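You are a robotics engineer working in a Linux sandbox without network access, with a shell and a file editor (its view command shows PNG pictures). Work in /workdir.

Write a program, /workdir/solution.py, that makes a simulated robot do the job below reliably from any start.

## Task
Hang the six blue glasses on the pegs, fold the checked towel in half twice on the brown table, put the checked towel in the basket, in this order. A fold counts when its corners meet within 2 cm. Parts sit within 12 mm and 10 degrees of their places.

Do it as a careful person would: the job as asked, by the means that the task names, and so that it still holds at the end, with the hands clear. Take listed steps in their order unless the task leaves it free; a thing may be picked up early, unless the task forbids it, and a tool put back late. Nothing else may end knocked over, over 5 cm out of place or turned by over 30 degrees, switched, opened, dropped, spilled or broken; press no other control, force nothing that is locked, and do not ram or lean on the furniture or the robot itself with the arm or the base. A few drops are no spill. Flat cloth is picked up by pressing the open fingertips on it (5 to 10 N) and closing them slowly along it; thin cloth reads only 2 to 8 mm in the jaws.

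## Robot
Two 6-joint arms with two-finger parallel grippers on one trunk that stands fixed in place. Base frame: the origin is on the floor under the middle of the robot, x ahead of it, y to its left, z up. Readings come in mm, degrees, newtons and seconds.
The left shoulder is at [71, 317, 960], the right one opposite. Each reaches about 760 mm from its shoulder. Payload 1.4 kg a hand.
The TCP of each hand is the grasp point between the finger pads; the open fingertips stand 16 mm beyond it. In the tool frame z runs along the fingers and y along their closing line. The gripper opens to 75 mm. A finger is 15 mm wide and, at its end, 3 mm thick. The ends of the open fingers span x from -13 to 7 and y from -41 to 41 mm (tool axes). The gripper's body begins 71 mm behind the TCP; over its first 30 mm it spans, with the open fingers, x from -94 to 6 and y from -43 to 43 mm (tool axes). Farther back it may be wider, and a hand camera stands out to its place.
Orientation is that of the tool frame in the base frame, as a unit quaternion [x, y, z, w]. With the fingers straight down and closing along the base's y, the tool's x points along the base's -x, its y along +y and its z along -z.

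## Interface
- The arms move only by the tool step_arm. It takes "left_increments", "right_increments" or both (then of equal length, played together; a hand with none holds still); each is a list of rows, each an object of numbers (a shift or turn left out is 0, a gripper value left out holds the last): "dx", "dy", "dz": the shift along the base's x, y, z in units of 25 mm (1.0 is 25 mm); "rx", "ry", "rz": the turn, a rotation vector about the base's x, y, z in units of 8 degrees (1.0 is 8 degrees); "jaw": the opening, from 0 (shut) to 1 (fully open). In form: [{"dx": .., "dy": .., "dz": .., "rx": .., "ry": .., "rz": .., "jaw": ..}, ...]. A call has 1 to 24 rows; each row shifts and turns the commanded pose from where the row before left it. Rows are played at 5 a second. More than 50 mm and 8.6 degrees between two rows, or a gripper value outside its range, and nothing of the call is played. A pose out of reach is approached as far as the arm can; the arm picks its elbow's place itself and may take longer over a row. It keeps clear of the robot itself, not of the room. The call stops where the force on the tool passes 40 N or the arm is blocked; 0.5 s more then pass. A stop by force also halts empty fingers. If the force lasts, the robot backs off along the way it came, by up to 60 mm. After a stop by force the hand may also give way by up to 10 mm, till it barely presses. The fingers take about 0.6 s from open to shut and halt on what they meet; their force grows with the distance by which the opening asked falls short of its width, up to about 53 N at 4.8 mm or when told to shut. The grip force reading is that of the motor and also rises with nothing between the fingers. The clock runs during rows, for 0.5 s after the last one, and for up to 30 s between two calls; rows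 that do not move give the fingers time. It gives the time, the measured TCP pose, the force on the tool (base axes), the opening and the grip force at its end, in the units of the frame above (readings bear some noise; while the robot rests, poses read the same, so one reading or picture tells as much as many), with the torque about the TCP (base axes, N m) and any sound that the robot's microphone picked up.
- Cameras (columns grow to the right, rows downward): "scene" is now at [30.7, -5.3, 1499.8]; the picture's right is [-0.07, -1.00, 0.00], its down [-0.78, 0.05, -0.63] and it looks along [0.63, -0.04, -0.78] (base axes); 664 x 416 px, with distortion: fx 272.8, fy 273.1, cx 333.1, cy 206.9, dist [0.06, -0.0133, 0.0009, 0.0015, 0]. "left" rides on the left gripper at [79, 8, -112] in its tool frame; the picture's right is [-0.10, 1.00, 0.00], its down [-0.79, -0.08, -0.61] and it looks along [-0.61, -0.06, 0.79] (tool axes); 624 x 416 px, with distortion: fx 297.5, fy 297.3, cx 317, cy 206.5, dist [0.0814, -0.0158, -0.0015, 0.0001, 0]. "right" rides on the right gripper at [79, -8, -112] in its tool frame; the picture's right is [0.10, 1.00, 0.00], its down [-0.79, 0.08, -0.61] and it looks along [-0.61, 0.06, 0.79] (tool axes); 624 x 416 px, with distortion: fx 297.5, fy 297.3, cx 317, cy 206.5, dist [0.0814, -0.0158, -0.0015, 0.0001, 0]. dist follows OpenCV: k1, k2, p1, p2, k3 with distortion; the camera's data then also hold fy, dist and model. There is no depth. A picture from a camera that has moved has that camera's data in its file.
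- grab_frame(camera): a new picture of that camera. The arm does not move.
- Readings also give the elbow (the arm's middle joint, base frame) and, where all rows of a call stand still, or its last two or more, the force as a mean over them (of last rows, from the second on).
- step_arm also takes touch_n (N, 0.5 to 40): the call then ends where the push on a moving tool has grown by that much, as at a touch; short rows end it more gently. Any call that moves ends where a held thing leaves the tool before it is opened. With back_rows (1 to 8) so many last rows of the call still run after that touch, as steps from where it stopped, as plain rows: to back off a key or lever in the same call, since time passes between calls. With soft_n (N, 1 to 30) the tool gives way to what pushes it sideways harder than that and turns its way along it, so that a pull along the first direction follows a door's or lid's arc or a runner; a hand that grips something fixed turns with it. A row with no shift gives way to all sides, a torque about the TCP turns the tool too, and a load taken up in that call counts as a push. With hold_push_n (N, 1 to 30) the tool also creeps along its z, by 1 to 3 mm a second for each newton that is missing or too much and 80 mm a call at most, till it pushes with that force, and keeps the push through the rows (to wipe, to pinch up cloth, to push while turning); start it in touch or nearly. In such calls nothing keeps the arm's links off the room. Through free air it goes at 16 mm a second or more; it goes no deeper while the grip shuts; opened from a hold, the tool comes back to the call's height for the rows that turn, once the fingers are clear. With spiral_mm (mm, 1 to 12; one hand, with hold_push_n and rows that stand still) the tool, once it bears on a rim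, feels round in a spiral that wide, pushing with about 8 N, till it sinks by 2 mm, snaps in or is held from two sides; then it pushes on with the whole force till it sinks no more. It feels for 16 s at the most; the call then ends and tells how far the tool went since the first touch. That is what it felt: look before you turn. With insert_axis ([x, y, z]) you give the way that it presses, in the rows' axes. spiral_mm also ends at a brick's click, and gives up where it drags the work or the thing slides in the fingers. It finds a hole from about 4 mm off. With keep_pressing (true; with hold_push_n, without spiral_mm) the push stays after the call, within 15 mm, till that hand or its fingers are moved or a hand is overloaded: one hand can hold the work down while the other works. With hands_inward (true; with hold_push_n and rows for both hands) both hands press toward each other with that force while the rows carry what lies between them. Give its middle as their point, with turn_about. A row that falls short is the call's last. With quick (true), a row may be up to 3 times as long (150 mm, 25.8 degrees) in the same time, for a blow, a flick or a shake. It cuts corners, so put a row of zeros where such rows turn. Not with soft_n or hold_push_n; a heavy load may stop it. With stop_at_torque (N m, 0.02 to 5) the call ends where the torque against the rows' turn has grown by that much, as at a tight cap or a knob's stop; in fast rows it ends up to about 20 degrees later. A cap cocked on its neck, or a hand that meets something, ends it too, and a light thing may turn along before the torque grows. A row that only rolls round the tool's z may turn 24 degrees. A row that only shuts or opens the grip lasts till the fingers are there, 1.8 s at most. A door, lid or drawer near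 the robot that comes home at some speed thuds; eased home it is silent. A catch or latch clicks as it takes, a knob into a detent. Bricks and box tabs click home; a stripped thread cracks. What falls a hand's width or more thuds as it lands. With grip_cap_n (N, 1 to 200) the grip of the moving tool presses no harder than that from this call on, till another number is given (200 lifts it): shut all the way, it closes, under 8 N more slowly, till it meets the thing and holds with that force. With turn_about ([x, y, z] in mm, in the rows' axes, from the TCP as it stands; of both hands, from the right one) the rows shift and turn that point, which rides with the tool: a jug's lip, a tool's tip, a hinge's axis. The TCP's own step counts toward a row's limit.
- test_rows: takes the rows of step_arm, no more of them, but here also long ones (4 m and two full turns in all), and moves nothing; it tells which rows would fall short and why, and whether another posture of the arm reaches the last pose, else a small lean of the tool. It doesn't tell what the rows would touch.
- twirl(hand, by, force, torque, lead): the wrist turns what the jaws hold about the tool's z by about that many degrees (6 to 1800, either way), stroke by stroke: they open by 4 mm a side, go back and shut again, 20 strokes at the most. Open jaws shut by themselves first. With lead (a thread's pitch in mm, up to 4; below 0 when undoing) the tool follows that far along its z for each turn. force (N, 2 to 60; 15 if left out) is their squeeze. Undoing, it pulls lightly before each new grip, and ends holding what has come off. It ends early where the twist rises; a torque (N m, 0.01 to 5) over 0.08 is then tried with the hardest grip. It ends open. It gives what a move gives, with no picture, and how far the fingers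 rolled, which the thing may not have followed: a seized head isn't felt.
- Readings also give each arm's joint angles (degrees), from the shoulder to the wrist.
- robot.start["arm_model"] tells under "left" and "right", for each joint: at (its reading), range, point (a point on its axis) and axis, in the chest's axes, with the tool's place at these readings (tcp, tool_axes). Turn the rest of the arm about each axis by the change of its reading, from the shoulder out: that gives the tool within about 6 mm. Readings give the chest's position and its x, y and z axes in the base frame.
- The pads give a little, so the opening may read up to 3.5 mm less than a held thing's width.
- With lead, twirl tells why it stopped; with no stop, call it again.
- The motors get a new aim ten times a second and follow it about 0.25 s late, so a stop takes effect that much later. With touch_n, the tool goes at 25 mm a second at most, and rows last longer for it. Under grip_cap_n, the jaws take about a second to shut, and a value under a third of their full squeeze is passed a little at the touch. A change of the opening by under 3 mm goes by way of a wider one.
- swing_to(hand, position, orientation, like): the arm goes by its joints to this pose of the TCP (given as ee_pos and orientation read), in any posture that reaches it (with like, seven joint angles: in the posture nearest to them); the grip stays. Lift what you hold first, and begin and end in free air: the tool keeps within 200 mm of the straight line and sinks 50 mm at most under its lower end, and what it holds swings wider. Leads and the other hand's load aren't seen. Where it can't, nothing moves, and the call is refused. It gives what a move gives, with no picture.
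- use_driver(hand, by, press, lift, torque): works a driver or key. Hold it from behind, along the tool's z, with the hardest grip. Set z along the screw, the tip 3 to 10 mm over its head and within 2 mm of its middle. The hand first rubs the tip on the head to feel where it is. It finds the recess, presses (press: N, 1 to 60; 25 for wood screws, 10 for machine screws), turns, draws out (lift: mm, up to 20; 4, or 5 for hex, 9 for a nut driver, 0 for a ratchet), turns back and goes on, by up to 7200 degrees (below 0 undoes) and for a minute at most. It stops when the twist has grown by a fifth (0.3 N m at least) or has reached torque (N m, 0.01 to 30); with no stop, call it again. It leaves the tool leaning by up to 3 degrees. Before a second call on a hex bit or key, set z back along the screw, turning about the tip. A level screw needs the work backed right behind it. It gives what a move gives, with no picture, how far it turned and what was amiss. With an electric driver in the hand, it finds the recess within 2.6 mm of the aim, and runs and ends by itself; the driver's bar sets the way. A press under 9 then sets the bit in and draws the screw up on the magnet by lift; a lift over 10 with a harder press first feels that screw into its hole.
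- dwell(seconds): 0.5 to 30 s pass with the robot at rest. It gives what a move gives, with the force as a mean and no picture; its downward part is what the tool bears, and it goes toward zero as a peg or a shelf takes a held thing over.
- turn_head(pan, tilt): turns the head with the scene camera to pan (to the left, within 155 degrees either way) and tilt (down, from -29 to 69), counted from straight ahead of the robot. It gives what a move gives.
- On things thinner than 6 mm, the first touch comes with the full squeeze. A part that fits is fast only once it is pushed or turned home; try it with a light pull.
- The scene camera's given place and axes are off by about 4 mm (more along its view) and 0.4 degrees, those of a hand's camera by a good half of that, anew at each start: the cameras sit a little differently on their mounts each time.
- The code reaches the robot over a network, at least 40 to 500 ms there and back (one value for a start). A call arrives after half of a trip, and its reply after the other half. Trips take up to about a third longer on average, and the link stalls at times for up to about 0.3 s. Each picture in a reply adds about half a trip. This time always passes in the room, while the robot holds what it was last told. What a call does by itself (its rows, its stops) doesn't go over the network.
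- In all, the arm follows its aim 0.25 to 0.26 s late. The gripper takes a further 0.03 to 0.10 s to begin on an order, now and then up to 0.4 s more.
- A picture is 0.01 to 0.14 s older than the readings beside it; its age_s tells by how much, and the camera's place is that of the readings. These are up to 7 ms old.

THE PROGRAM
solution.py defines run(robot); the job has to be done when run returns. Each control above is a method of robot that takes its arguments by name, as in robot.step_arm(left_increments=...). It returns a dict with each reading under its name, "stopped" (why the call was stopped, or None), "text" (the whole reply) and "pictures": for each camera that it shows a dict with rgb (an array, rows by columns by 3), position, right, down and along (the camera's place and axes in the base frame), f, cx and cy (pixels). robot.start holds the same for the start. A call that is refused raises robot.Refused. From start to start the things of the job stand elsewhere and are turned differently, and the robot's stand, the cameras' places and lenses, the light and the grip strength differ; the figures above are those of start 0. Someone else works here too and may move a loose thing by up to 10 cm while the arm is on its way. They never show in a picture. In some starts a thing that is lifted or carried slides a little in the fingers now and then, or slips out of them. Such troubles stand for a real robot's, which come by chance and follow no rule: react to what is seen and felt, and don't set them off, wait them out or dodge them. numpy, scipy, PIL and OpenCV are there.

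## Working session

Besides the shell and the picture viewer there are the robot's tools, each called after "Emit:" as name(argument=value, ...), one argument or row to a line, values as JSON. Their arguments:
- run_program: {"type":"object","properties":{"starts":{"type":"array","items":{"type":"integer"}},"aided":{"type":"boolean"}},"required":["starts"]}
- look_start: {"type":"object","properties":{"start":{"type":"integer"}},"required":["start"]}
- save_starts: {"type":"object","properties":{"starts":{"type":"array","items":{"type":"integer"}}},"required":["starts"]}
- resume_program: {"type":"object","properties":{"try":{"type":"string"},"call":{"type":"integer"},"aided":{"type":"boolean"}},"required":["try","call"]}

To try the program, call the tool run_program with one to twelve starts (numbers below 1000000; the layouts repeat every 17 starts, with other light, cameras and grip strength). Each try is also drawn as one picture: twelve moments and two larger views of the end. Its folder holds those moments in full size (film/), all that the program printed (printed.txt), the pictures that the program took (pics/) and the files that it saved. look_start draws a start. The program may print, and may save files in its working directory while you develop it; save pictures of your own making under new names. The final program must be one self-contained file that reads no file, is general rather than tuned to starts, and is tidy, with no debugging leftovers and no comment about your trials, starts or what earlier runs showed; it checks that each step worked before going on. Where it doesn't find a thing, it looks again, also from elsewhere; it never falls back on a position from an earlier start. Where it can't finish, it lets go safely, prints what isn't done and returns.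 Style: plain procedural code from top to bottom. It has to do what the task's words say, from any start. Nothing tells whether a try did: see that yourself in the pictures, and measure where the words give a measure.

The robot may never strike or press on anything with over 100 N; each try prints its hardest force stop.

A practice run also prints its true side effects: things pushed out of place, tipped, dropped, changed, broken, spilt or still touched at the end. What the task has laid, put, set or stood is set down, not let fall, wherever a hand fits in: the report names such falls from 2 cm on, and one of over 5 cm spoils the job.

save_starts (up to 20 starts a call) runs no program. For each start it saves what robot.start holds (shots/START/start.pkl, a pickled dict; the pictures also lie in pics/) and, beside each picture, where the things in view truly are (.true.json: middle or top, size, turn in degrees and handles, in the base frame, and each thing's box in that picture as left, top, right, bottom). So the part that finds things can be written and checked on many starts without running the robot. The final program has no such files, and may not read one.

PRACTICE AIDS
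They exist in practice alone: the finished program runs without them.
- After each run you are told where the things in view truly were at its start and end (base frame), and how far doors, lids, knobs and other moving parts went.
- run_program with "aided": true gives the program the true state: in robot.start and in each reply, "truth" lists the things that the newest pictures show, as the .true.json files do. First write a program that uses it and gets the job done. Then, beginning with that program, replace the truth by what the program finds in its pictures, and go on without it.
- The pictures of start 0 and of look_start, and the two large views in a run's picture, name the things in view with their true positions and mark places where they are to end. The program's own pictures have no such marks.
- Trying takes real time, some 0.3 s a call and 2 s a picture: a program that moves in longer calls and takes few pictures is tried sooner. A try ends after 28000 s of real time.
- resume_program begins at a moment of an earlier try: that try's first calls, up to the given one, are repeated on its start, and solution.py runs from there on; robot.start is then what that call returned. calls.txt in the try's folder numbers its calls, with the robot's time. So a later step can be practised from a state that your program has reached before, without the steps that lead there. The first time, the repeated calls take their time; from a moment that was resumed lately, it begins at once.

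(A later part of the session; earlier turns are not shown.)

```bash
cd /workdir/dev; cat parts/p4_towel_see.py; cat parts/z_dbg.py
```

```text
# ---------------------------------------------------------------- seeing the towel and what stands round it

LONG, SHORT = 376.0, 280.0                                  # the open towel
CHECK = 36.0                                                # the period of its pattern
BASKET, TRAY = (130.0, 140.0, 50.0), (90.0, 130.0, 10.0)    # half length, half width, height


def rim(place, size, z):
    """Points round a box that stands at (x, y, turn), at the height z."""
    steps = np.linspace(-1, 1, 21)
    ring = [(a, b, 0) for a in steps for b in steps if max(abs(a), abs(b)) == 1]
    return at(place, z) + (np.array(ring) * size) @ turn([0, 0, place[2]]).T


def box(place, size):
    return np.vstack([rim(place, size, TABLE), rim(place, size, TABLE + size[2])])


def find_box(view, layer, size, around, half):
    """The place (x, y, turn) of the box that shows in a layer, and its share of agreement."""
    layer = (layer * ~robot_mask(view)).astype(np.float32)
    grid = plan_grid(around, half, 5.0)
    cover = cv2.blur(from_above(view, layer, grid, TABLE + size[2] / 2), (int(size[1] / 2.8), int(size[0] / 2.8)))
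    xy = grid[np.unravel_index(cover.argmax(), cover.shape)]
    fits = [fit(view, layer, lambda x: [box(x, size)], np.r_[xy, angle], (25, 25, 15)) for angle in (0, 30, -30)]
    return max(fits, key=lambda found: layer[paint(view, [box(found[0], size)]) > 0].sum())


def find_basket(view):
    u, v, light = view["u"], view["v"], view["light"][..., 1]
    straw = np.clip(np.minimum.reduce([0.28 - u, -0.24 - v, u - v - 0.34]) / 0.06, -1, 1)
    straw = np.where(light > 0.5, straw, np.minimum(straw, 0))
    place, share = find_box(view, straw, BASKET, (480, -300), 330)
    dbg("basket", place, share)  #DBG
    if share < 0.4:
        raise Miss("the basket is not to be seen")
    return place


def find_tray(view):
    u, v = view["u"], view["v"]
    white = np.clip(np.minimum(0.2 - u, 0.5 - (u - v)) / 0.08, -1, 1)
    white[paint(view, [solid(foot, GLASS) for foot in pegs(bot.stands[-1])]) > 0] = 0
    place, share = find_box(view, white, TRAY, bot.tray_seen, 190)
    dbg("tray", place, share)  #DBG
    return place


def find_edge(view):
    """The x of the table's near edge."""
    grid = plan_grid((500, 50), 450, 3.0)[:, 50:250]
    known = from_above(view, robot_mask(view), grid, outside=1.0) < 0.01
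    lit = (np.hypot(view["u"] - 0.4, view["v"] + 0.44) < 0.12) & (view["light"][..., 0] > 0.72)
    share = ((from_above(view, lit, grid) > 0.5) & known).sum(1) / np.maximum(known.sum(1), 40)
    return grid[np.argmax(ndi.minimum_filter1d(share, 15, origin=-7) > 0.2), 0, 0]


def choose_site(view):
    """The roomiest place for the open towel: the middle of its near hem, and its heading."""
    if bot.tray is None:
        bot.edge, bot.tray = find_edge(view), find_tray(view)
    bot.basket = find_basket(view)
    things = np.vstack([box(bot.tray, TRAY), stand_solids(bot.stands[-1])[0],
                        box(bot.basket, np.add(BASKET, 12))])[:, :2]
    sites, near = [], max(bot.edge + 36, 308)
    for y, yaw in itertools.product(range(-150, 250, 5), range(-8, 9, 2)):
        hem = np.array([near + LONG / 2 * abs(toward(yaw)[1]), y])
        local = (things - hem) @ np.c_[toward(yaw), toward(yaw + 90)]
        gap = (np.abs(local - (SHORT / 2, 0)) - (SHORT / 2, LONG / 2)).max(axis=1).min()
        sites.append((min(gap, 18) + min(gap, 50) / 5 - 1.2 * abs(yaw) - abs(y) / 20, hem, yaw, gap))
    _, hem, yaw, gap = max(sites, key=lambda site: site[0])
    bot.site = SimpleNamespace(hem=hem, yaw=yaw, out=toward(yaw), left=toward(yaw + 90))
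    dbg("site", bot.edge, hem, yaw, gap)  #DBG


def on_site(out, left=0.0):
    return bot.site.hem + bot.site.out * out + bot.site.left * left


def towel_map(view, centre, half, cell, z=TABLE + 2):
    """The towel seen from above: its grid, its mask and the cells where it cannot be told."""
    grid = plan_grid(centre, half, cell)
    u, v = view["u"], view["v"]
    things = [box(bot.tray, TRAY)] + stand_solids(bot.stands[-1]) + [solid(foot, GLASS) for foot in pegs(bot.stands[-1])]
    hidden = from_above(view, robot_mask(view), grid, z, outside=1.0) > 0.01
    hidden |= grown(from_above(view, paint(view, things), grid, z) > 0.5, 7 / cell) | (grid[..., 0] < bot.edge + 2)
    other = (v - u > 0.25) & (v > 0.05)
    yellow = u - v - np.interp(view["light"][..., 1], (0.8, 1.05), (0.58, 0.36))
    cloth = np.maximum.reduce([(v + 0.22) * 2, -yellow, u - 0.6])
    cloth = (from_above(view, np.where(other, -0.3, np.clip(cloth, -0.3, 0.3)), grid, z, -1.0) > 0) & ~hidden
    red = (from_above(view, (u > 0.24) & ((v > -0.19) | (u > 0.55)) & (u + v > 0.1), grid, z) > 0.5) & ~hidden
    pale = (from_above(view, (u < 0.12) & (yellow < -0.06) & ~other, grid, z) > 0.5) & ~hidden
    red &= ~grown(shrunk(red, 24 / cell), 32 / cell) & grown(pale, 16 / cell)
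    cloth = shrunk(grown(cloth & grown(red, 48 / cell), 3 / cell), 3 / cell)
    cloth = grown(shrunk(ndi.binary_fill_holes(cloth), 2 / cell), 2 / cell)
    dye = from_above(view, u - np.log(view["light"][..., 1] + 0.05), grid, z)
    return SimpleNamespace(grid=grid, cell=cell, mask=biggest(cloth, red), unknown=hidden, dye=dye)


def outline(towel):
    """The towel's outline in steps of 1 mm, and where it is truly seen."""
    contours = cv2.findContours(towel.mask.astype(np.uint8), cv2.RETR_EXTERNAL, cv2.CHAIN_APPROX_NONE)[0]
    if not contours or len(contours[0]) * towel.cell < 80:
        return np.zeros((0, 2)), np.zeros(0, bool)
    cells = contours[0][:, 0, ::-1]
    doubtful = grown(np.pad(towel.unknown[1:-1, 1:-1], 1, constant_values=True), 4 / towel.cell)
    line = ndi.gaussian_filter1d(map_point(towel.grid, cells), 1.5 / towel.cell, axis=0, mode="wrap")
    along = np.r_[0, np.cumsum(np.linalg.norm(np.diff(line, axis=0), axis=1))]
    steps = np.arange(along[-1])
    return (np.array([np.interp(steps, along, column) for column in line.T]).T,
            np.interp(steps, along, doubtful[tuple(cells.T)]) == 0)


def fit_line(points):
    """A point and the direction of the line through points, and how far they stray from it."""
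    middle = points.mean(0)
    _, spread, axes = np.linalg.svd(points - middle, full_matrices=False)
    return middle, axes[0] * np.sign(axes[0] @ (points[-1] - points[0])), spread[1] / len(points) ** 0.5


def tips(towel, span=40):
    """The pointed places of the towel's outline."""
    line, seen = outline(towel)
    if len(line) < 3 * span:
        return []
    before, after = np.roll(line, span // 2, 0) - line, np.roll(line, -span // 2, 0) - line
    turning = np.sign(cv2.contourArea(line.astype(np.float32), True))
    opening = (turning * (np.arctan2(*before.T[::-1]) - np.arctan2(*after.T[::-1]))) % (2 * np.pi)
    found = []
    for i in np.flatnonzero((opening == ndi.minimum_filter1d(opening, span, mode="wrap")) & (opening < 2.6)):
        if not seen.take(range(i - span * 3 // 4, i + span * 3 // 4), mode="wrap").all():
            continue
        (a, da, stray_a), (b, db, stray_b) = (
            fit_line(line.take(i + way * np.arange(7, span), 0, mode="wrap")) for way in (-1, 1))
        angle = np.degrees(np.arccos(np.clip(da @ db, -1, 1)))
        tip = SimpleNamespace(at=line[i], inward=unit(unit(a - line[i]) + unit(b - line[i])), angle=angle,
                              edges=(da, db), stray=max(stray_a, stray_b), blunt=20.0)
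        if 25 < angle < 150:
            meeting = a + da * np.linalg.solve(np.c_[da, -db], b - a)[0]
            tip.blunt = dist(meeting, line[i])
            if tip.blunt < 8:
                tip.at = meeting
        found.append(tip)
    return found


def corner_near(towel, point, inward, within=30):
    """The square corner of the outline that lies near point, or None."""
    found = [tip.at for tip in tips(towel) if dist(tip.at, point) < within and tip.inward @ unit(inward) > 0.85
             and abs(tip.angle - 90) < 16 and tip.blunt < 7]
    return min(found, key=lambda corner: dist(corner, point), default=None)


def on_map(towel, layer, points):
    return ndi.map_coordinates(layer, np.moveaxis((points - towel.grid[0, 0]) / towel.cell, -1, 0), order=1, mode="nearest")


def frame_of(towel):
    """The least rectangle round the towel, and the share of the open towel's area that it covers."""
    cells = np.argwhere(towel.mask).astype(np.float32)
    if len(cells) * towel.cell ** 2 < 3000:
        raise Miss("the towel is not to be seen")
    corners = map_point(towel.grid, cv2.boxPoints(cv2.minAreaRect(cells)))
    short, long = sorted((corners[1] - corners[0], corners[2] - corners[1]), key=np.linalg.norm)
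    frame = SimpleNamespace(middle=corners.mean(0), long=np.linalg.norm(long), short=np.linalg.norm(short),
                            along=unit(long) * (1 if long[1] > 0 else -1), corners=corners,
                            area=len(cells) * towel.cell ** 2 / (LONG * SHORT))
    frame.across = np.array([frame.along[1], -frame.along[0]])
    frame.filled = frame.area * LONG * SHORT / (frame.long * frame.short)
    return frame

# ---- development only
import time, pickle
np.set_printoptions(precision=1, suppress=True, linewidth=200)
DBG=SimpleNamespace(log=[],t0=time.time(),calls=0,file=None,truth={},echo=False,pics=0)
def dbg(*a):
    s=' '.join(str(np.round(x,2) if isinstance(x,float) else x) for x in a)
    if DBG.echo: print(s)
    if DBG.file: DBG.file.write(s+'\n'); DBG.file.flush()
def dbg_call(targets):
    r=bot.now
    extra=[l[:150] for l in r['text'].split('\n') if 'reach' in l or 'sound' in l or 'heard' in l or 'thud' in l or 'clear' in l]
    s=f"   [{DBG.calls}] t={r['clock']} real={time.time()-DBG.t0:.0f} {r['stopped'] or ''} {' '.join(extra)}"
    for h in targets:
        p,R=where(h); a=bot.arm[h]
        s+=f" {h[0]}:{p} off{p-a.aim[0]} rot{turn_between(a.aim[1],R)} held{a.sent+DROOP-joints(h)} F{r[h+'_contact_force']} w{r[h+'_width']}/{r[h+'_finger_force']}"
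    dbg(s)
def truth(name): return DBG.truth.get(name)
def dbg_save(name,img): cv2.imwrite(f'dbg_{DBG.calls:03d}_{name}.png',img)
class Proxy:
    def __init__(s,r):
        s.r=r; s.start=r.start; s.Refused=r.Refused; s.keep('start',{},r.start)
    def keep(s,name,kw,r):
        gl=[t for t in r.get('truth') or [] if t['name']=='blue glass']
        for t in r.get('truth') or []: DBG.truth[t['name']]=t
        if gl: DBG.truth['glasses']=gl
        rec={k:v for k,v in r.items() if k not in('pictures','text')}
        rec['pictures']={c:dict(p,rgb=cv2.imencode('.png',p['rgb'])[1]) for c,p in (r.get('pictures') or {}).items()}
        cal={h:(a.errors.copy(),a.side.copy(),a.sent.copy(),a.goal.copy()) for h,a in bot.arm.items()} if hasattr(bot,'arm') else None
        DBG.log.append(dict(call=DBG.calls,name=name,kw=kw,r=rec,cal=cal,head=getattr(bot,'head_error',None)))
    def __getattr__(s,name):
        def f(**kw):
            r=getattr(s.r,name)(**kw); DBG.calls+=1; s.keep(name,kw,r)
            if name=='grab_frame':
                t=[t for t in r.get('truth') or [] if t['name']=='checked towel']
                dbg(f"   [{DBG.calls}] look {kw['camera']}",*([np.array(t[0]['own_corners']).astype(int).tolist(),t[0]['lies_open'],t[0]['top_z']] if t else []))
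            return r
        return f
def dbg_mark(name,**extra):
    keep={k:v for k,v in vars(bot).items() if k not in('robot','views','first_scene')}
    pickle.dump((DBG.calls,keep,DBG.truth,extra),open(f'mark_{name}.pkl','wb')); dbg('MARK',name,'call',DBG.calls)
def dbg_resume(robot,run,name):
    DBG.calls,keep,DBG.truth,extra=pickle.load(open(f'/workdir/runs/{run}/mark_{name}.pkl','rb'))
    vars(bot).update(keep); bot.robot=robot; return extra
def dbg_restore(robot,run,call):
    dbg_resume(robot,run,'glasses'); DBG.calls=call
    e=[e for e in pickle.load(open(f'/workdir/runs/{run}/log.pkl','rb')) if e['call']<=call]
    bot.now=[x['r'] for x in e if 'clock' in x['r']][-1]
    for h,a in bot.arm.items():
        a.errors,a.side,a.sent,a.goal=e[-1]['cal'][h]; a.aim=forward(h,a.goal)[:2]; a.push=np.zeros(3)
_run=run
def run(robot):
    DBG.file=open('log.txt','w'); DBG.t0=time.time()
    try: _run(Proxy(robot))
    except Exception as e:
        import traceback; dbg('CRASH',traceback.format_exc()); print('CRASH',repr(e)[:100])
    finally:
        dbg('END real',time.time()-DBG.t0); pickle.dump(DBG.log,open('log.pkl','wb'))
```

```bash
cd /workdir/dev; cat parts/p5_towel_hold.py
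```

```text
# ---------------------------------------------------------------- taking hold of the towel

PRESS = 7.0                                     # newtons on the fingertips while they pinch
OPENING = 40.0                                  # of the fingers before a pinch
FINGER_MIDDLE = np.array([-6.0, 0.0, 0.0])      # middle of the fingers' ends, from the fingertips
SIDES = {"left": 1, "right": -1}


def see_towel():
    """The towel in a new picture of the scene camera, with the hands out of the way."""
    park()
    view = look("scene")
    choose_site(view)
    return towel_map(view, on_site(150), 345, 1.5)


def finger_room(pose, opening, tray=False):
    """The gap between a hand and the hung glasses, the basket's wall, the table and, if asked, the tray."""
    posts = [(*foot[:2], 28, PLATE + 95) for foot in pegs(bot.stands[-1])]
    posts += [(x, y, 3, z) for x, y, z in rim(bot.basket, BASKET, TABLE + BASKET[2])]
    posts += [(x, y, 4, z) for x, y, z in rim(bot.tray, TRAY, TABLE + TRAY[2]) if tray]
    return hand_gap(pose, opening, posts)


def finger_pose(point, z, R):
    return at(point, z) - R @ FINGER_MIDDLE * (1, 1, 0), R


def backed(pose):
    return pose[0] - 90 * pose[1][:, 2], pose[1]


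def can_pinch(hand, point, R, opening):
    pose = finger_pose(point, TABLE, R)
    return reaches(hand, pose) and reaches(hand, backed(pose)) and finger_room(pose, opening) > 0


def pinch_ways(hand, point, closing, opening=OPENING, askew=90):
    """Ways to pinch at point, as (cost, axes); the jaws should close along the given line."""
    ways = []
    for angle in range(0, 360, 15):
        azimuth = heading(closing) - 90 + angle
        yaw = wrap(azimuth - bearing(hand, point))
        if abs(yaw) > 112 or abs(wrap(angle, 180)) > askew:
            continue
        for tilts in ((0, 5, 10, 15, -8, -15), (22, 30), (38, 45, 50)):
            tilt = next((tilt for tilt in tilts if can_pinch(hand, point, tool(azimuth, tilt), opening)), None)
            if tilt is not None:
                cost = (wrap(angle, 180) / 50) ** 2 + (tilt / 45) ** 2 + (yaw / 130) ** 2
                ways.append((cost, tool(azimuth, tilt)))
    return sorted(ways, key=lambda way: way[0])


def pairs_of_poses(points, ways):
    """Poses of both hands at their points that keep the arms clear of each other, cheapest first."""
    for two in sorted(itertools.product(*ways.values()), key=lambda two: two[0][0] + two[1][0])[:150]:
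        poses = {hand: finger_pose(points[hand], TABLE, R) for hand, (_, R) in zip(ways, two)}
        if clearance(poses) > 22 and clearance({hand: backed(pose) for hand, pose in poses.items()}) > 20:
            yield poses


def move_through(*stages, **options):
    travel({hand: [stage[hand] for stage in stages] for hand in stages[0]}, **options)


def lifted(poses, by):
    return {hand: raised(pose, by) for hand, pose in poses.items()}


def aims(hands):
    return {hand: bot.arm[hand].aim for hand in hands}


def come_over(poses, jaws, rest=0):
    routes = {}
    for hand, pose in poses.items():
        p, R = backed(pose)
        routes[hand] = [leaned(hand, at(p, 890), R) if bot.arm[hand].aim[0][2] > 880 else (p, R), (p, R)]
    travel(routes, step=44, jaws=jaws, rest=rest)


def hover_over(poses, opening=OPENING, half=130):
    """Bring the open hands over their poses on the table, and look."""
    come_over(poses, {hand: opening for hand in poses}, rest=2)
    return {hand: towel_map(look(hand), p[:2], half, 1.0) for hand, (p, R) in poses.items()}


def slide_jaws(shifts, opening, press, rows=8):
    """Open or close the fingers while the hands shift along the table."""
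    shares = np.r_[np.arange(1, rows + 1) / rows, 1]
    paths = {}
    for hand, (p, R) in aims(shifts).items():
        paths[hand] = [(p + at(shifts[hand], 0) * share, R @ turn([0, 0, 0.1 * (row % 2)]))
                       for row, share in enumerate(shares)]
    follow(paths, push={hand: -UP * press for hand in shifts},
           jaws={hand: np.clip(width(hand) + (opening - width(hand)) * shares, 0, FULL_JAW) for hand in shifts})


def bear_down(poses, press):
    move_through(lifted(poses, 45), lifted(poses, 16), step=20, rest=2)
    settle(poses, within=3.5, tries=1)
    move_through(poses, step=6)
    follow({hand: [pose] * 3 for hand, pose in poses.items()}, push={hand: -UP * press for hand in poses})


def pinch(poses, shifts=None, press=PRESS):
    """Press the open fingertips on the cloth, close them slowly and lift it a little."""
    bear_down(poses, press)
    for hand in poses: bot.spy and look(hand)  #DBG
    slide_jaws(shifts or {hand: np.zeros(2) for hand in poses}, 0, press)
    follow({hand: [raised(pose, by) for by in (0, 0, 3, 8, 16, 24, 24)] for hand, pose in aims(poses).items()})
    for hand in poses: bot.spy and look(hand)  #DBG
    dbg("PINCH", {hand: width(hand) for hand in poses})  #DBG
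    if not all(map(holds, poses)):
        raise Miss("the fingers did not catch the towel")


def holds(hand):
    return 0.5 < width(hand) < 25


def withdraw(hands):
    """Take the open fingers up off the cloth."""
    move_through(lifted(aims(hands), 36), {hand: leaned(hand, *raised(pose, 90)) for hand, pose in aims(hands).items()},
                 step=18)


def let_go(hands, opening=40):
    set_jaws({hand: opening for hand in hands}, rows=4)
    withdraw(hands)


def abreast(out, height, span, axes):
    """Poses of the hands side by side, span apart, over the site; no nearer than the arms can fold."""
    for more in (0, 20, 40, 60, 80):
        poses = {hand: leaned(hand, *finger_pose(on_site(out + more, SIDES[hand] * span / 2), TABLE + height, R))
                 for hand, R in axes.items()}
        if out + more > 40 or all(reaches(hand, pose) for hand, pose in poses.items()):
            break
    return poses


# ---------------------------------------------------------------- spreading the towel

RUN_UP = 75.0                   # how far a towel is dragged while it is laid out, which rolls out tucked hems
HANG, HANG_OUT = 385.0, 50.0    # how high and how far out on the site the towel hangs freely


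def place_near(towel, point, across, aside):
    """Where to pinch near a point of the outline; the fingers close across the edge, or along a narrow tip."""
    place = SimpleNamespace(depth=7, on_hem=True, edge=point, inward=across, square=False)
    for tip in tips(towel):
        if dist(tip.at, point) < 14 and abs(tip.angle - 90) < 20 and tip.blunt < 10:
            place.inward, hem = sorted(tip.edges, key=lambda edge: -edge @ across)
            if place.inward @ across > 0.8 and hem @ aside < 0:
                place.at, place.square = tip.at + 30 * place.inward + 17 * hem, tip.blunt < 6 and tip.stray < 1.2
                return place
    near = towel.mask & (np.linalg.norm(towel.grid - point, axis=2) < 55)
    inward = unit(towel.grid[near].mean(0) - point)
    angle = 360 * near.sum() * towel.cell ** 2 / (np.pi * 55 ** 2)
    place.at = point + inward * np.interp(angle, (90, 150), (34, 26))
    place.inward = across if angle > 70 and inward @ across > 0.5 else inward
    return place


def edge_pairs(towel):
    """The ends of the towel's straightest edges. The edge that trailed when it was laid is a hem, and comes first."""
    frame, line = frame_of(towel), outline(towel)[0]
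    lengthwise = abs(frame.along @ bot.site.out) > 0.85 and frame.long > 315 and frame.filled > 0.83
    angles = np.arange(-180, 180, 3)
    depths = toward(bot.site.yaw + angles).T @ line.T
    merits = np.exp((depths.min(1)[:, None] - depths) / 25).sum(1)
    merits *= np.maximum(1 - ((np.abs(angles) - 90 * lengthwise) / 100) ** 2, 0.1)
    best = np.flatnonzero(merits == ndi.maximum_filter1d(merits, 17, mode="wrap"))
    smooth = line[[all(dist(point, hold) > 85 for hold in bot.bunched) for point in line]]
    for angle in angles[best[np.argsort(-merits[best])]]:
        across, along = toward(bot.site.yaw + angle), toward(bot.site.yaw + angle + 90)
        for points in (smooth, line) if len(smooth) else (line,):
            a, b = (points[(points @ (side * along - across)).argmax()] for side in (1, -1))
            if dist(a, b) > 185:
                yield [place_near(towel, a, across, along), place_near(towel, b, across, -along)]
                break


def outer_places(towel):
    """The tips and the outermost places of the outline."""
    line = outline(towel)[0]
    found = [(tip.at, tip.inward, tip.angle < 100) for tip in tips(towel)]
    for angle in heading(frame_of(towel).along) + np.array([0, 180, 45, 135, 225, 315, 90, 270]):
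        point = line[(line @ toward(angle)).argmax()]
        if all(dist(point, other[0]) > 25 for other in found):
            found.append((point, -toward(angle), False))
    return [SimpleNamespace(at=point + inward * (36 if pointed else 16), inward=inward, on_hem=False, edge=point,
                            square=False, depth=4 if pointed else -2) for point, inward, pointed in found]


def outer_pairs(towel):
    pairs = [pair for pair in itertools.combinations(outer_places(towel), 2) if dist(pair[0].at, pair[1].at) > 120]
    return sorted(pairs, key=lambda pair: -dist(pair[0].edge, pair[1].edge))[:5]


def pinch_shifts(places, poses):
    """How the hands shift while they pinch a hem, so that the part of it between them stays put."""
    shifts = {}
    for hand, (_, R) in poses.items():
        closing, toward_other = unit(R[:2, 1]), unit(sum(place.at - places[hand].at for place in places.values()))
        shifts[hand] = closing * (closing @ toward_other) * OPENING / 2 * places[hand].on_hem
    return shifts


def plan_lift(poses, on_hem):
    """Stages that take both hands from the table to hang side by side, and the axes they carry with."""
    def feasible(stage):
        return clearance(stage) > 18 and all(reaches(hand, pose) and finger_room(pose, 0) > 6 for hand, pose in stage.items())

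    a, b = (poses[hand][0] for hand in HANDS)
    span, swing = max(dist(a, b) - 8, 0 if on_hem else 185), wrap(bot.site.yaw + 90 - heading(a - b))
    start, end = (a + b) / 2, at(on_site(HANG_OUT), TABLE + HANG)
    twists = {hand: np.clip(bearing(hand, p) + wrap(heading(R[:, 1]) - 90 - bearing(hand, p)) + swing - bot.site.yaw, -90, 90)
              for hand, (p, R) in poses.items()}
    for kept, lean in itertools.product((1, 0.5, 0), (0, 14, 28)):
        axes = {hand: turn(at(bot.site.out, 0) * -SIDES[hand] * lean) @ tool(bot.site.yaw + twists[hand] * kept, 0)
                for hand in HANDS}
        if not all(feasible(abreast(*place, span, axes)) for place in ((-RUN_UP, SHORT), (SHORT - 30, 25))):
            continue
        for rises in ((0.12, 0.35, 0.6, 0.8, 1), (0.07, 0.1, 0.2, 0.5, 1)):
            stages = []
            for share, rise in zip((0, 0.25, 0.5, 0.75, 1), rises):
                middle = start + (end - start) * (share, share, rise)
                half = at(toward(heading(a - b) + swing * share), 0) * span / 2
                stages.append({hand: leaned(hand, middle + SIDES[hand] * half, blend(poses[hand], (end, axes[hand]), share)[1])
                               for hand in HANDS})
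            if all(map(feasible, stages)):
                dbg("lift: span", span, "swing", swing, "twists", np.round(list(twists.values())), "kept", kept, "lean", lean)  #DBG
                return stages, axes
    return None


def choose_pair(towel):
    """Two places to lift the towel by, the hands' poses there and the way up; None if no pair will do."""
    pairs = list(edge_pairs(towel))[:4] if frame_of(towel).area > 0.3 else []
    for _, pair in enumerate(pairs + outer_pairs(towel)):
        pair = sorted(pair, key=lambda place: -place.at[1])
        for places in [pair, pair[::-1]] if pair[0].at[1] - pair[1].at[1] < 90 else [pair]:
            places = dict(zip(HANDS, places))
            ways = {hand: pinch_ways(hand, place.at, place.inward)[:18] for hand, place in places.items()}
            for poses in itertools.islice(pairs_of_poses({hand: place.at for hand, place in places.items()}, ways), 4):
                shifts = pinch_shifts(places, poses)
                shut = {hand: (p + at(shifts[hand], 0), R) for hand, (p, R) in poses.items()}
                plan = clearance(shut) > 16 and plan_lift(shut, pair[0].on_hem)
                if plan:
                    dbg("chosen", _)  #DBG
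                    return places, poses, plan
    return None


def choose_one(towel):
    """One place to lift the towel by, and the pose of a hand there."""
    for place in bot.dice.permutation(outer_places(towel)):
        for hand in HANDS if place.at[1] > 0 else HANDS[::-1]:
            for _, R in pinch_ways(hand, place.at, place.inward):
                return {hand: place}, {hand: finger_pose(place.at, TABLE, R)}, None
    raise Trouble("the towel is out of reach")


def pinch_middle(towel, place, closing):
    """Where to put the fingers, near the chosen place, so that both bear on the cloth."""
    cloth = towel.mask | (towel.unknown & ((towel.grid - place.at) @ place.inward > 5))
    depth = (ndi.distance_transform_edt(cloth) - ndi.distance_transform_edt(~cloth)) * towel.cell
    middles = plan_grid(place.at, 40, 2.0).reshape(-1, 2)
    offsets = middles - place.at
    cost = np.linalg.norm(offsets, axis=1) + 0.6 * offsets @ place.inward
    for side, edge in itertools.product((-1, 1), (-5, 5)):
        fingers = middles + side * closing * (OPENING / 2 + 2) + edge * np.array([closing[1], -closing[0]])
        cost += 2 * np.maximum(place.depth - on_map(towel, depth, fingers), 0) + 2 * np.maximum(bot.edge + 14 - fingers[:, 0], 0)
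    dbg("middle", place.at, middles[cost.argmin()] - place.at, "cost", cost.min())  #DBG
    if cost.min() > 90:
        raise Miss("the towel is not where it was")
    return middles[cost.argmin()]


def take_hold(places, poses):
    """Pinch the chosen places, after a look from close by."""
    for hand, towel in hover_over(poses).items():
        R = poses[hand][1]
        poses[hand] = finger_pose(pinch_middle(towel, places[hand], unit(R[:2, 1])), TABLE, R)
        dbg("TRY", hand, "askew", wrap(heading(R[:, 1]) - heading(places[hand].inward), 180), "tilt", np.degrees(np.arccos(min(1, -R[2, 2]))))  #DBG
    pinch(poses, pinch_shifts(places, poses))


def stretch(span, axes):
    """Part the hands till the towel between them is taut. Gives their span."""
    first = span
    while span < 440 and all(map(holds, HANDS)):
        gap = dist(*(pose[0] for pose in aims(HANDS).values())) - dist(where("left")[0], where("right")[0])
        dbg("stretch", span, gap)  #DBG
        if gap > 11:
            return max(span - gap - 6, first - 10)
        span += 28
        move_through(abreast(HANG_OUT, HANG, span, axes), step=10, rest=2)
    return first


def hanging_length(span, axes):
    """Let the end of the hanging towel down on the table, and see how much of it comes to lie there."""
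    out, height = HANG_OUT + 175, 210
    move_through(abreast(out, height, span, axes), step=30, rest=2)
    line = outline(towel_map(look("scene"), on_site(150), 300, 2.0))[0]
    if not len(line):
        raise Miss("the towel is not to be seen")
    length = np.clip(height + out - ((line - bot.site.hem) @ bot.site.out).min(), 150, 400)
    dbg("LENGTH", length)  #DBG
    move_through(abreast(HANG_OUT, length + 40, span, axes), step=36)
    return length


def lay_out(length, span, axes):
    """Lay the hanging towel out away from the robot and let it go. What finds no room piles up at the far end."""
    far = min(length - 5, min(bot.edge + 410, 660) - bot.site.hem[0])
    move_through(abreast(-RUN_UP, length + 25, span, axes), step=30, rest=2)
    move_through(abreast(0.3 * length + 45, 0.7 * length, span, axes),
                 abreast(far - 25, max(60, 1.05 * length + 80 - 1.15 * far), span, axes),
                 abreast(far, 22, span, axes), step=22, rest=1)
    bot.bunched = [p[:2] for p, _ in aims(axes).values()]
    let_go(axes)


def lay_out_by_one(hand):
    """Lay the towel out from side to side, toward the hand's own side."""
    p, R = bot.arm[hand].aim
    go(hand, leaned(hand, at(p, max(p[2], 900)), R), *[
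        leaned(hand, at(on_site(out, SIDES[hand] * left), TABLE + height), tool(bot.site.yaw, 0))
        for out, left, height in ((40, -40, 390), (70, -130, 350), (110, 20, 200), (120, 165, 24))], step=26, rest=1)
    let_go([hand])


def recover():
    """After a miss: lay down what a hand still holds, and clear the table."""
    try:
        carrying = [hand for hand in HANDS if holds(hand) and where(hand)[0][2] > TABLE + 60]
        for hand in carrying[:1]:
            other = HANDS[hand == "left"]
            set_jaws({other: OPENING})
            park([other])
            lay_out_by_one(hand)
    except Miss:
        pass
    try:
        set_jaws({hand: OPENING for hand in HANDS}, rows=5)
        withdraw([hand for hand in HANDS if where(hand)[0][2] < 860] or HANDS)
    except Miss:
        pass
    park()


def spread_once(towel, by_one):
    """Lift the towel by two places, or by one, and lay it out."""
    places, poses, plan = (not by_one and choose_pair(towel)) or choose_one(towel)
    take_hold(places, poses)
    bot.bunched = []
    if not plan:
        return lay_out_by_one(*poses)
    stages, axes = plan
    move_through(*stages, step=28, rest=2)
    span = stretch(dist(*(pose[0] for pose in stages[-1].values())), axes)
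    by_corners = all(place.square for place in places.values()) and span > LONG - 60
    lay_out(SHORT - 22 if by_corners else hanging_length(span, axes), span, axes)


def stroke(hand, ends, across):
    """Hold the towel down with one hand, and stroke the pleats out along its hem with the other."""
    other = HANDS[hand == "left"]
    outward, opening = unit(ends[hand] - ends[other]), bot.stroke_opening
    start = ends[hand] - outward * min(115, dist(*ends.values()) - 190) + across * (26 + opening / 3)
    spots = {hand: start, other: start - outward * 165}
    ways = {hand: pinch_ways(hand, start, across if opening else outward, opening, 15),
            other: pinch_ways(other, spots[other], outward, 0)}
    poses = next(pairs_of_poses(spots, {side: ways[side] for side in HANDS}), None)
    if not poses:
        return
    p, R = poses[hand]
    path = [(p + at(outward, 0) * step, R) for step in np.arange(0, dist(start, ends[hand]) + 75, 12)]
    path = list(itertools.takewhile(
        lambda pose: reaches(hand, pose) and finger_room(pose, opening, tray=True) > 0, path))
    dbg("STROKE", hand, opening, start, "length", 12 * len(path), "to go", dist(start, ends[hand]))  #DBG
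    if len(path) > 4:
        come_over(poses, {hand: opening, other: 0})
        bear_down(poses, 4.0)
        follow({hand: path, other: [poses[other]] * len(path)}, push={hand: -UP * 4.0, other: -UP * 11.0})
        withdraw(HANDS)


def smooth_hem(towel):
    """Stroke out the ends of the near hem that are not clean corners. Tells whether any was."""
    pair = next(edge_pairs(towel), None)
    if not pair or frame_of(towel).area < 0.5:
        return False
    ends = {hand: place.edge for hand, place in zip(HANDS, pair)}
    along, length = unit(ends["left"] - ends["right"]), dist(*ends.values())
    hands = [hand for hand, place in zip(HANDS, pair) if not place.square]
    if not hands and min(abs(length - LONG), abs(length - SHORT)) > 12:
        hands = HANDS
    if along @ bot.site.left < 0.8 or length < 250:
        return False
    for hand in hands:
        stroke(hand, ends, np.array([along[1], -along[0]]))
    return bool(hands)
```

```bash
cd /workdir/dev; cat e_lib.py e12.py; cat t_v.py; python3 t_v.py 3 016_start123:162-190
```

```text
# ---- fold experiments
def pick(*options): return options[bot.dice.integers(len(options))]
def true_corners(): return np.array(truth('checked towel')['own_corners'])
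def tilt_of(R): return np.degrees(np.arccos(min(1,-R[2,2])))
def score(label):
    t=truth('checked towel')
    if t:
        c=true_corners(); d=lambda i,j:round(dist(c[i],c[j]))
        dbg('SCORE',label,'t',bot.now['clock'],'03',d(0,3),'12',d(1,2),'01',d(0,1),'32',d(3,2),'02',d(0,2),'13',d(1,3),'open',t['lies_open'],'top',t['top_z'])
def edge_line(towel,point,outward,half,within=25):
    """The straight piece of outline near point that faces outward."""
    line,seen=outline(towel); side=np.array([outward[1],-outward[0]]); loc=(line-point)@np.c_[side,outward]
    pts=line[(np.abs(loc[:,0])<half)&(np.abs(loc[:,1])<within)&seen]
    if len(pts)<half*.6: raise Miss('an edge of the towel is not to be seen')
    return fit_line(pts[np.argsort(pts@side)])
def crossing(a,b): return a[0]+a[1]*np.linalg.solve(np.c_[a[1],-b[1]],b[0]-a[0])[0]
def hem_axes(corners):
    along=unit(corners['left']-corners['right']); return along,np.array([along[1],-along[0]])
def near_corners(towel):
    f=frame_of(towel); dbg('frame',f.long,f.short,'area',f.area,'filled',f.filled,heading(f.across))
    if f.area<0.7 or abs(f.long-LONG-5)>25 or f.across[0]<0.9: return None
    line=outline(towel)[0]; out={}
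    try:
        near=edge_line(towel,f.middle-f.across*f.short/2,-f.across,140,45)
        for h in HANDS:
            side=edge_line(towel,f.middle-f.across*(f.short/2-110)+f.along*SIDES[h]*f.long/2,f.along*SIDES[h],70,45)
            c=crossing(near,side); ear=np.linalg.norm(line-c,axis=1).min(); skew=np.degrees(np.arcsin(near[1]@side[1]))
            dbg('corner',h,c,'ear',ear,'skew',skew,'stray',near[2],side[2])
            if ear<14 and abs(skew)<9 and max(near[2],side[2])<3: out[h]=c
    except Miss: return None
    if len(out)==2 and abs(dist(*out.values())-LONG)<16: return out
def spread_towel(rounds):
    for k in range(rounds):
        try:
            towel=see_towel(); score('seen')
            corners=near_corners(towel)
            if corners: return corners
            spread_once(towel,False)
        except Miss as miss:
            dbg('MISS',miss); recover()
    raise Trouble('the towel does not lie open')
def both_poses(spots,closing,opening,askew=0):
    poses=next(itertools.chain.from_iterable(pairs_of_poses(spots,{h:pinch_ways(h,spots[h],closing,opening,0) or pinch_ways(h,spots[h],closing,opening,a) for h in HANDS}) for a in (0,askew)),None)
    if not poses: raise Miss('no room')
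    dbg('tilts',[round(tilt_of(R)) for _,R in poses.values()],[round(heading(R[:,1])-90) for _,R in poses.values()])
    return poses
def fold_middles(corners):
    opening,bias=pick(30,40),pick(0,8); dbg('VARIANT fold1',opening,'bias',bias)
    along,out=hem_axes(corners); depth=20
    spots={h:corners[h]+out*SHORT/2-SIDES[h]*along*depth for h in HANDS}
    poses=both_poses(spots,out,opening,15); seen=hover_over(poses,opening,240)
    for h in HANDS:
        inward=-SIDES[h]*along
        near=edge_line(seen[h],corners[h]+inward*70,-out,45); side=edge_line(seen[h],corners[h]+out*100,-inward,75)
        c=crossing(near,side); dbg('close',h,c-corners[h],'truth',min((t[:2]-c for t in true_corners()),key=np.linalg.norm) if truth('checked towel') else None)
        spots[h]=c+side[1]*np.sign(side[1]@out)*(SHORT/2-bias)+inward*(depth-3)
    pinch({h:finger_pose(spots[h],TABLE,poses[h][1]) for h in HANDS})
    span=dist(*spots.values())-4; L=(SHORT-opening)/2
    axes={h:turn([0,0,bot.site.yaw-heading(out)])@R for h,(_,R) in poses.items()}
    go2=lambda *P,**k:move_through(*[abreast(*p,span,axes) for p in P],**k)
    move_through(lifted(aims(HANDS),50),abreast(SHORT/2,L+45,span,axes),step=20,rest=1)
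    go2((170,L+15),(130,.55*L),(10,.55*L),(-10,L+30),(-30,L+15),step=20,rest=2)
    go2((70,.62*L),(150,32),(170,12),step=14,rest=2)
    let_go(HANDS,30)
def pairs_true(f):
    """for each hand: (bottom, top) corner"""
    c=true_corners(); P=sorted(([0,3],[1,2]),key=lambda p:-c[p[0],1])
    return {h:sorted((c[i] for i in p),key=lambda q:bot.lower@[int(np.allclose(q,x)) for x in c]) for h,p in zip(HANDS,P)}
def strip_views(f):
    poses={h:leaned(h,at(f.middle+SIDES[h]*f.along*150+f.across*10,TABLE+110),tool(heading(f.across),0)) for h in HANDS}
    travel({h:[leaned(h,at(p,max(890,p[2])),R),(p,R)] if bot.arm[h].aim[0][2]>880 else [(p,R)] for h,(p,R) in poses.items()},step=44,jaws={h:0 for h in HANDS},rest=2)
    return {h:towel_map(look(h),poses[h][0][:2],200,1.0) for h in HANDS}
def nudge(f):
    P=pairs_true(f); D={h:(P[h][0]-P[h][1])[:2] for h in HANDS}; dbg('offsets',D)
    if not 7<max(map(np.linalg.norm,D.values()))<60: return False
    press,gain=pick(2,4),1.1; spots={}; shifts={}
    for h in HANDS:
        back=30 if D[h]@f.across<4 else 85
        spots[h]=P[h][1][:2]+f.across*back-SIDES[h]*f.along*28
        shifts[h]=gain*((D[h]@f.across)*f.across+(sum(D.values())@f.along/2)*f.along*(1-back/200))
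    dbg('VARIANT nudge',press,shifts)
    poses=both_poses(spots,f.along,0,45); poses={h:raised(p,2) for h,p in poses.items()}
    move_through(lifted(poses,70),step=40); bear_down(poses,press); a={h:where(h)[0] for h in HANDS}
    slide_jaws(shifts,0,press); dbg('moved',{h:where(h)[0]-a[h] for h in HANDS}); withdraw(HANDS)
    return True
def end_of(towel,point,outward,size):
    """The middle of the end of a strip near point, and the way it faces."""
    side=np.array([outward[1],-outward[0]]); end=edge_line(towel,point,outward,size/2-20,50)
    sides=[edge_line(towel,point-outward*50+k*side*size/2,k*side,32,45) for k in (-1,1)]
    c=[crossing(end,s) for s in sides]; way=unit(sum(s[1]*np.sign(s[1]@outward) for s in sides))
    dbg('end',np.mean(c,0)-point,'width',dist(*c),'turn',heading(way)-heading(outward),'stray',end[2],[round(s[2],1) for s in sides])
    return np.mean(c,0),way
def scoop(h,point,outward,size,opening,press=PRESS):
    ways=pinch_ways(h,point-outward*(opening/2-8),outward,opening,0); R=ways[0][1]; dbg('scoop tilt',tilt_of(R),'az',heading(R[:,1])-90)
    seen=hover_over({h:finger_pose(point-outward*(opening/2-8),TABLE,R)},opening,200)[h]
    point,way=end_of(seen,point,outward,size)
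    pinch({h:finger_pose(point-outward*(opening/2-8),TABLE,R)},{h:-outward*opening/2},press)
    p,R1=where(h); grip=(p+R1@FINGER_MIDDLE)[:2]-point; dbg('grip',grip@np.c_[outward,[outward[1],-outward[0]]])
    return R
def unscoop(h,outward,opening,press):
    slide_jaws({h:outward*opening/2},opening,press); bot.spy and look(h); withdraw([h]); bot.spy and look(h)
def fold_end(f,how):
    opening=pick(36,46); hold=opening-8
    can=lambda h:pinch_ways(h,f.middle+SIDES[h]*f.along*(f.long/2-opening/2+6),f.along,opening,0)
    order=HANDS[::-1] if how=='hang' or f.middle[1]<0 else HANDS
    h=next((h for h in order if can(h)),None)
    if h is None: raise Miss('no hand')
    outward=SIDES[h]*f.along; press=pick(0,0,2); dbg('VARIANT fold2',how,h,opening,'press',press)
    E=f.middle+outward*(f.long/2-3); R=scoop(h,E,outward,140,opening); L=LONG-hold
    def above(s,height,R1=None): return leaned(h,*finger_pose(E-outward*s,TABLE+height,R if R1 is None else R1))
    if how=='hang':
        go(h,above(70,100),above(130,250),above(130,L+25),above(10,L+20),step=24,rest=3); look('scene')
        go(h,above(100,.8*L),above(220,190),above(285,130),above(235,150),step=18,rest=2); look('scene')
        E,way=end_of(towel_map(look(h),E-outward*80,220,1.0),E-outward*35,outward,140)
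        R=turn([0,0,heading(way)-heading(outward)])@R; outward=way
        go(h,above(150,135),above(85,85),above(hold+8,40),above(hold,22),step=14,rest=2); settle([h],within=3,tries=1)
        go(h,above(hold,8 if not press else 3),step=6,rest=1); look(h); unscoop(h,outward,opening,press)
    else:
        go(h,above(80,70),above(140,120),above(190,135),step=16,rest=2); look('scene')
        try: E2,way=end_of(towel_map(look(h),E-outward*280,220,1.0),E-outward*LONG,-outward,140)
        except Miss: E2,way=E-outward*LONG,-outward
        E=E2-way*LONG; outward=-way; far=LONG-hold
        go(h,above(250,115),above(far-35,60),above(far,22),step=14,rest=2); settle([h],within=3,tries=1); dbg('tilt',tilt_of(bot.arm[h].aim[1]))
        go(h,above(far,9),step=6,rest=1); look(h); unscoop(h,way,opening,0)
def lay_sideways(poses,f,L):
    def above(left,height):
        return {h:leaned(h,at(p[:2]+f.along*left,TABLE+height),R) for h,(p,R) in poses.items()}
    move_through(above(0,L*.6),above(15,L+35),above(L/2+45,L+15),step=20,rest=1); look('scene')
    move_through(above(-10,.62*L),above(-L/2,38),above(-L/2-20,14),step=14,rest=2)
    for h in poses: look(h)
def fold_two(f):
    opening=36; dbg('VARIANT fold2 two')
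    for order in (1,-1):
        way={h:f.across*SIDES[h]*order for h in HANDS}
        spots={h:f.middle+way[h]*(70+8-opening/2) for h in HANDS}
        W={h:pinch_ways(h,spots[h],f.across,opening,30) for h in HANDS}
        poses=next((P for P in pairs_of_poses(spots,W) if all(clearance({h:leaned(h,at(p[:2]+f.along*l-way[h]*opening/2,TABLE+z),R) for h,(p,R) in P.items()})>12 for l,z in((135,190),(0,210),(-10,110),(-110,14),(-110,104)))),None)
        if poses: break
    else: dbg('no room for two'); return fold_end(f,pick('hang','over'))
    dbg('tilts',[round(tilt_of(R)) for _,R in poses.values()],[round(heading(R[:,1])-90) for _,R in poses.values()])
    seen=hover_over(poses,opening)
    for h in HANDS:
        e=edge_line(seen[h],f.middle+way[h]*70,way[h],50)[0]; poses[h]=finger_pose(spots[h]+way[h]*((e-f.middle)@way[h]-70),TABLE,poses[h][1])
    pinch(poses,{h:-way[h]*opening/2 for h in HANDS})
    lay_sideways(aims(HANDS),f,f.long/2-8); slide_jaws({h:way[h]*opening/2 for h in HANDS},opening,0); withdraw(HANDS); look('left')
def into_basket(towel):
    f=frame_of(towel); h='right'; opening=pick(44,56); hold=opening-8; dbg('VARIANT basket',opening,f.long,f.short,f.filled)
    along,out=(f.along,f.across) if abs(f.along[1])>0.7 else (f.across*np.sign(f.across[1]),f.along*np.sign(f.along[0]))
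    half=np.abs((f.corners-f.middle)@np.c_[along,out]).max(0)
    if not pinch_ways(h,f.middle-along*(half[0]-opening/2+5),along,opening,0): raise Miss('no way')
    R=scoop(h,f.middle-along*(half[0]-3),-along,140,opening); L=188-hold
    yaw=-90+wrap(bot.basket[2],90); way=toward(yaw); R1=turn([0,0,yaw-heading(-along)])@R
    end=bot.basket[:2]+way*(100-hold)
    def above(back,height): return leaned(h,*finger_pose(end-way*back,TABLE+height,R1))
    p=bot.arm[h].aim[0]
    go(h,leaned(h,at(p[:2]+along*30,TABLE+90),R),leaned(h,at(p[:2]+along*70,TABLE+L+85),R),above(L,L+85),step=20,rest=2); look('scene')
    go(h,above(L+15,L+22),above(.45*L,.66*L),above(15,42),above(0,16),step=14,rest=2); look(h)
    unscoop(h,way,opening,0)
def skip_glasses():
    bot.stands=[]; v=look('scene'); loose,_=glass_scene(v); P=np.array(loose)[:,:2]; _,d,_=fit_line(P)
    bot.edge,bot.tray=find_edge(v),np.r_[P.mean(0),wrap(heading(d)-90,180)]; dbg('tray',bot.tray); bot.tray_seen=bot.tray[:2]
    seen=bot.stands[-1]; azimuth=bearing('left',seen)
    go('left',leaned('left',at(seen[:2]-135*toward(azimuth),905),tool(azimuth,28)),step=44,rest=2); look('left')
def after_open(corners):
    c=true_corners(); bot.lower=(c[:,0]<np.median(c[:,0]))*1.0
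    fold_middles(corners)
    towel=see_towel(); score('fold1'); f=frame_of(towel); dbg('strip',f.long,f.short,f.filled)
    if f.short>185: return
    for _ in range(2):
        strip_views(f)
        if not nudge(f): break
    strip_views(f); dbg('offsets',{h:(p[0]-p[1])[:2] for h,p in pairs_true(f).items()})
    towel=see_towel(); score('nudged'); f=frame_of(towel); dbg_mark('folded'); after_fold(f)
def after_fold(f):
    how=pick('hang','hang','over','two')
    fold_two(f) if how=='two' else fold_end(f,how)
    towel=see_towel(); score('fold2'); dbg_mark('twice')
    if frame_of(towel).long<240: into_basket(towel); park(); look('scene'); score('basket')
def run(robot):
    t=robot.start['clock']; bot.spy=True
    if t>340:
        dbg_resume(robot,'014_start123','folded'); bot.spy=True
        f=frame_of(see_towel()); fold_two(f); towel=see_towel(); score('fold2')
    else:
        dbg_restore(robot,'014_start135',120); bot.bunched=[]; bot.stroke_opening=0; bot.spy=False
        smooth_hem(see_towel()); look('right'); see_towel()
import sys
from off import *
ims=[];labs=[]
cols=int(sys.argv[1])
for a in sys.argv[2:]:
    run,c=a.split(':'); want=set()
    for x in c.split(','):
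        lo,hi=(x.split('-')*2)[:2] if '-' in x else (x,x); want|=set(range(int(lo),int(hi)+1))
    for v in load(run):
        if v['call'] in want:
            im=bgr(v)[:,:624].copy(); t=v['truth'].get('checked towel')
            for i,c in enumerate(t['own_corners'] if t else []):
                p=project(v,np.array(c)).astype(int); cv2.circle(im,tuple(p.tolist()),4,(255,255,0)); cv2.putText(im,str(i),tuple((p+4).tolist()),0,.6,(255,255,0))
            ims.append(im); labs.append(f"{run[9:]} {v['call']} {v['name']}")
mont(ims,'m1.png',cols,min(1,1560/624/cols),labs)
```

View /workdir/dev/m1.png

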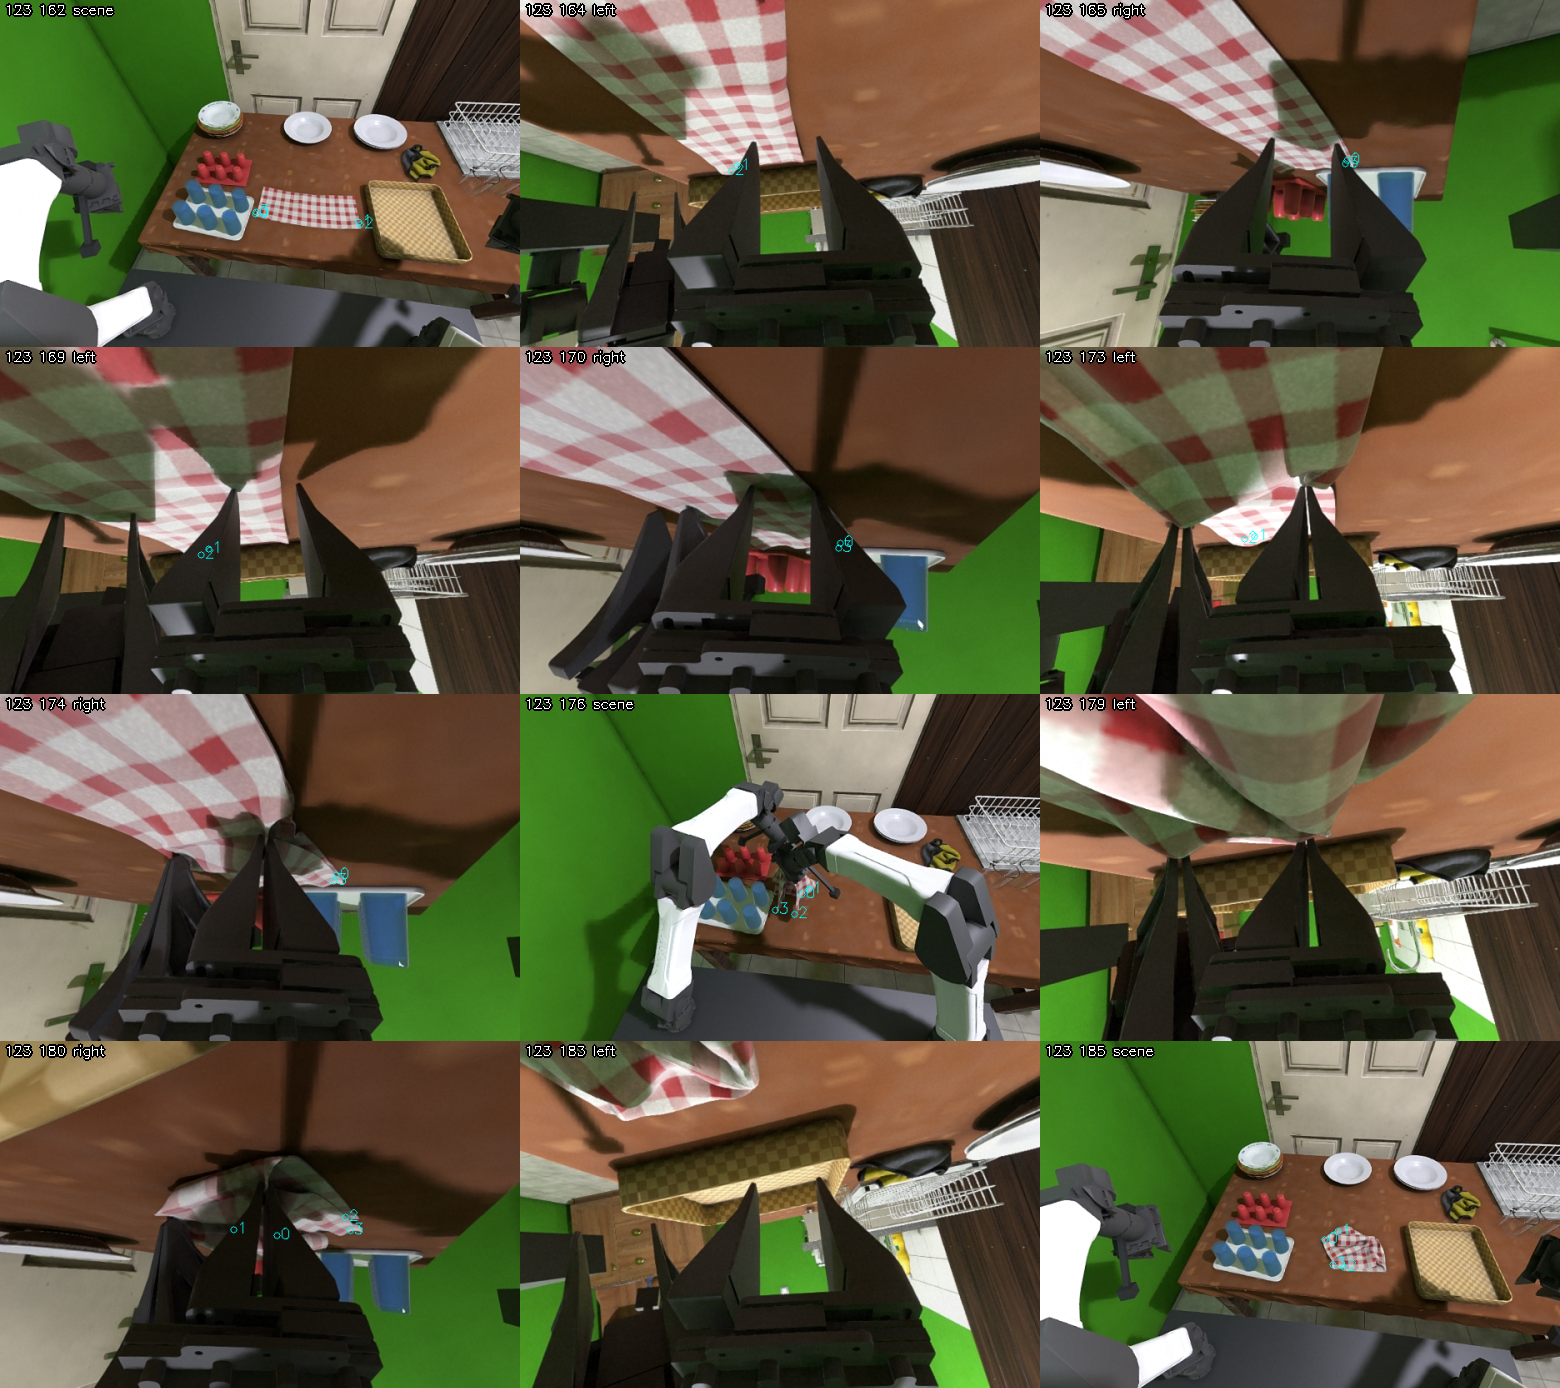

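```bash
cd /workdir/dev; python3 t_v.py 2 017_start135:121-131
```

```text
(no output)
```

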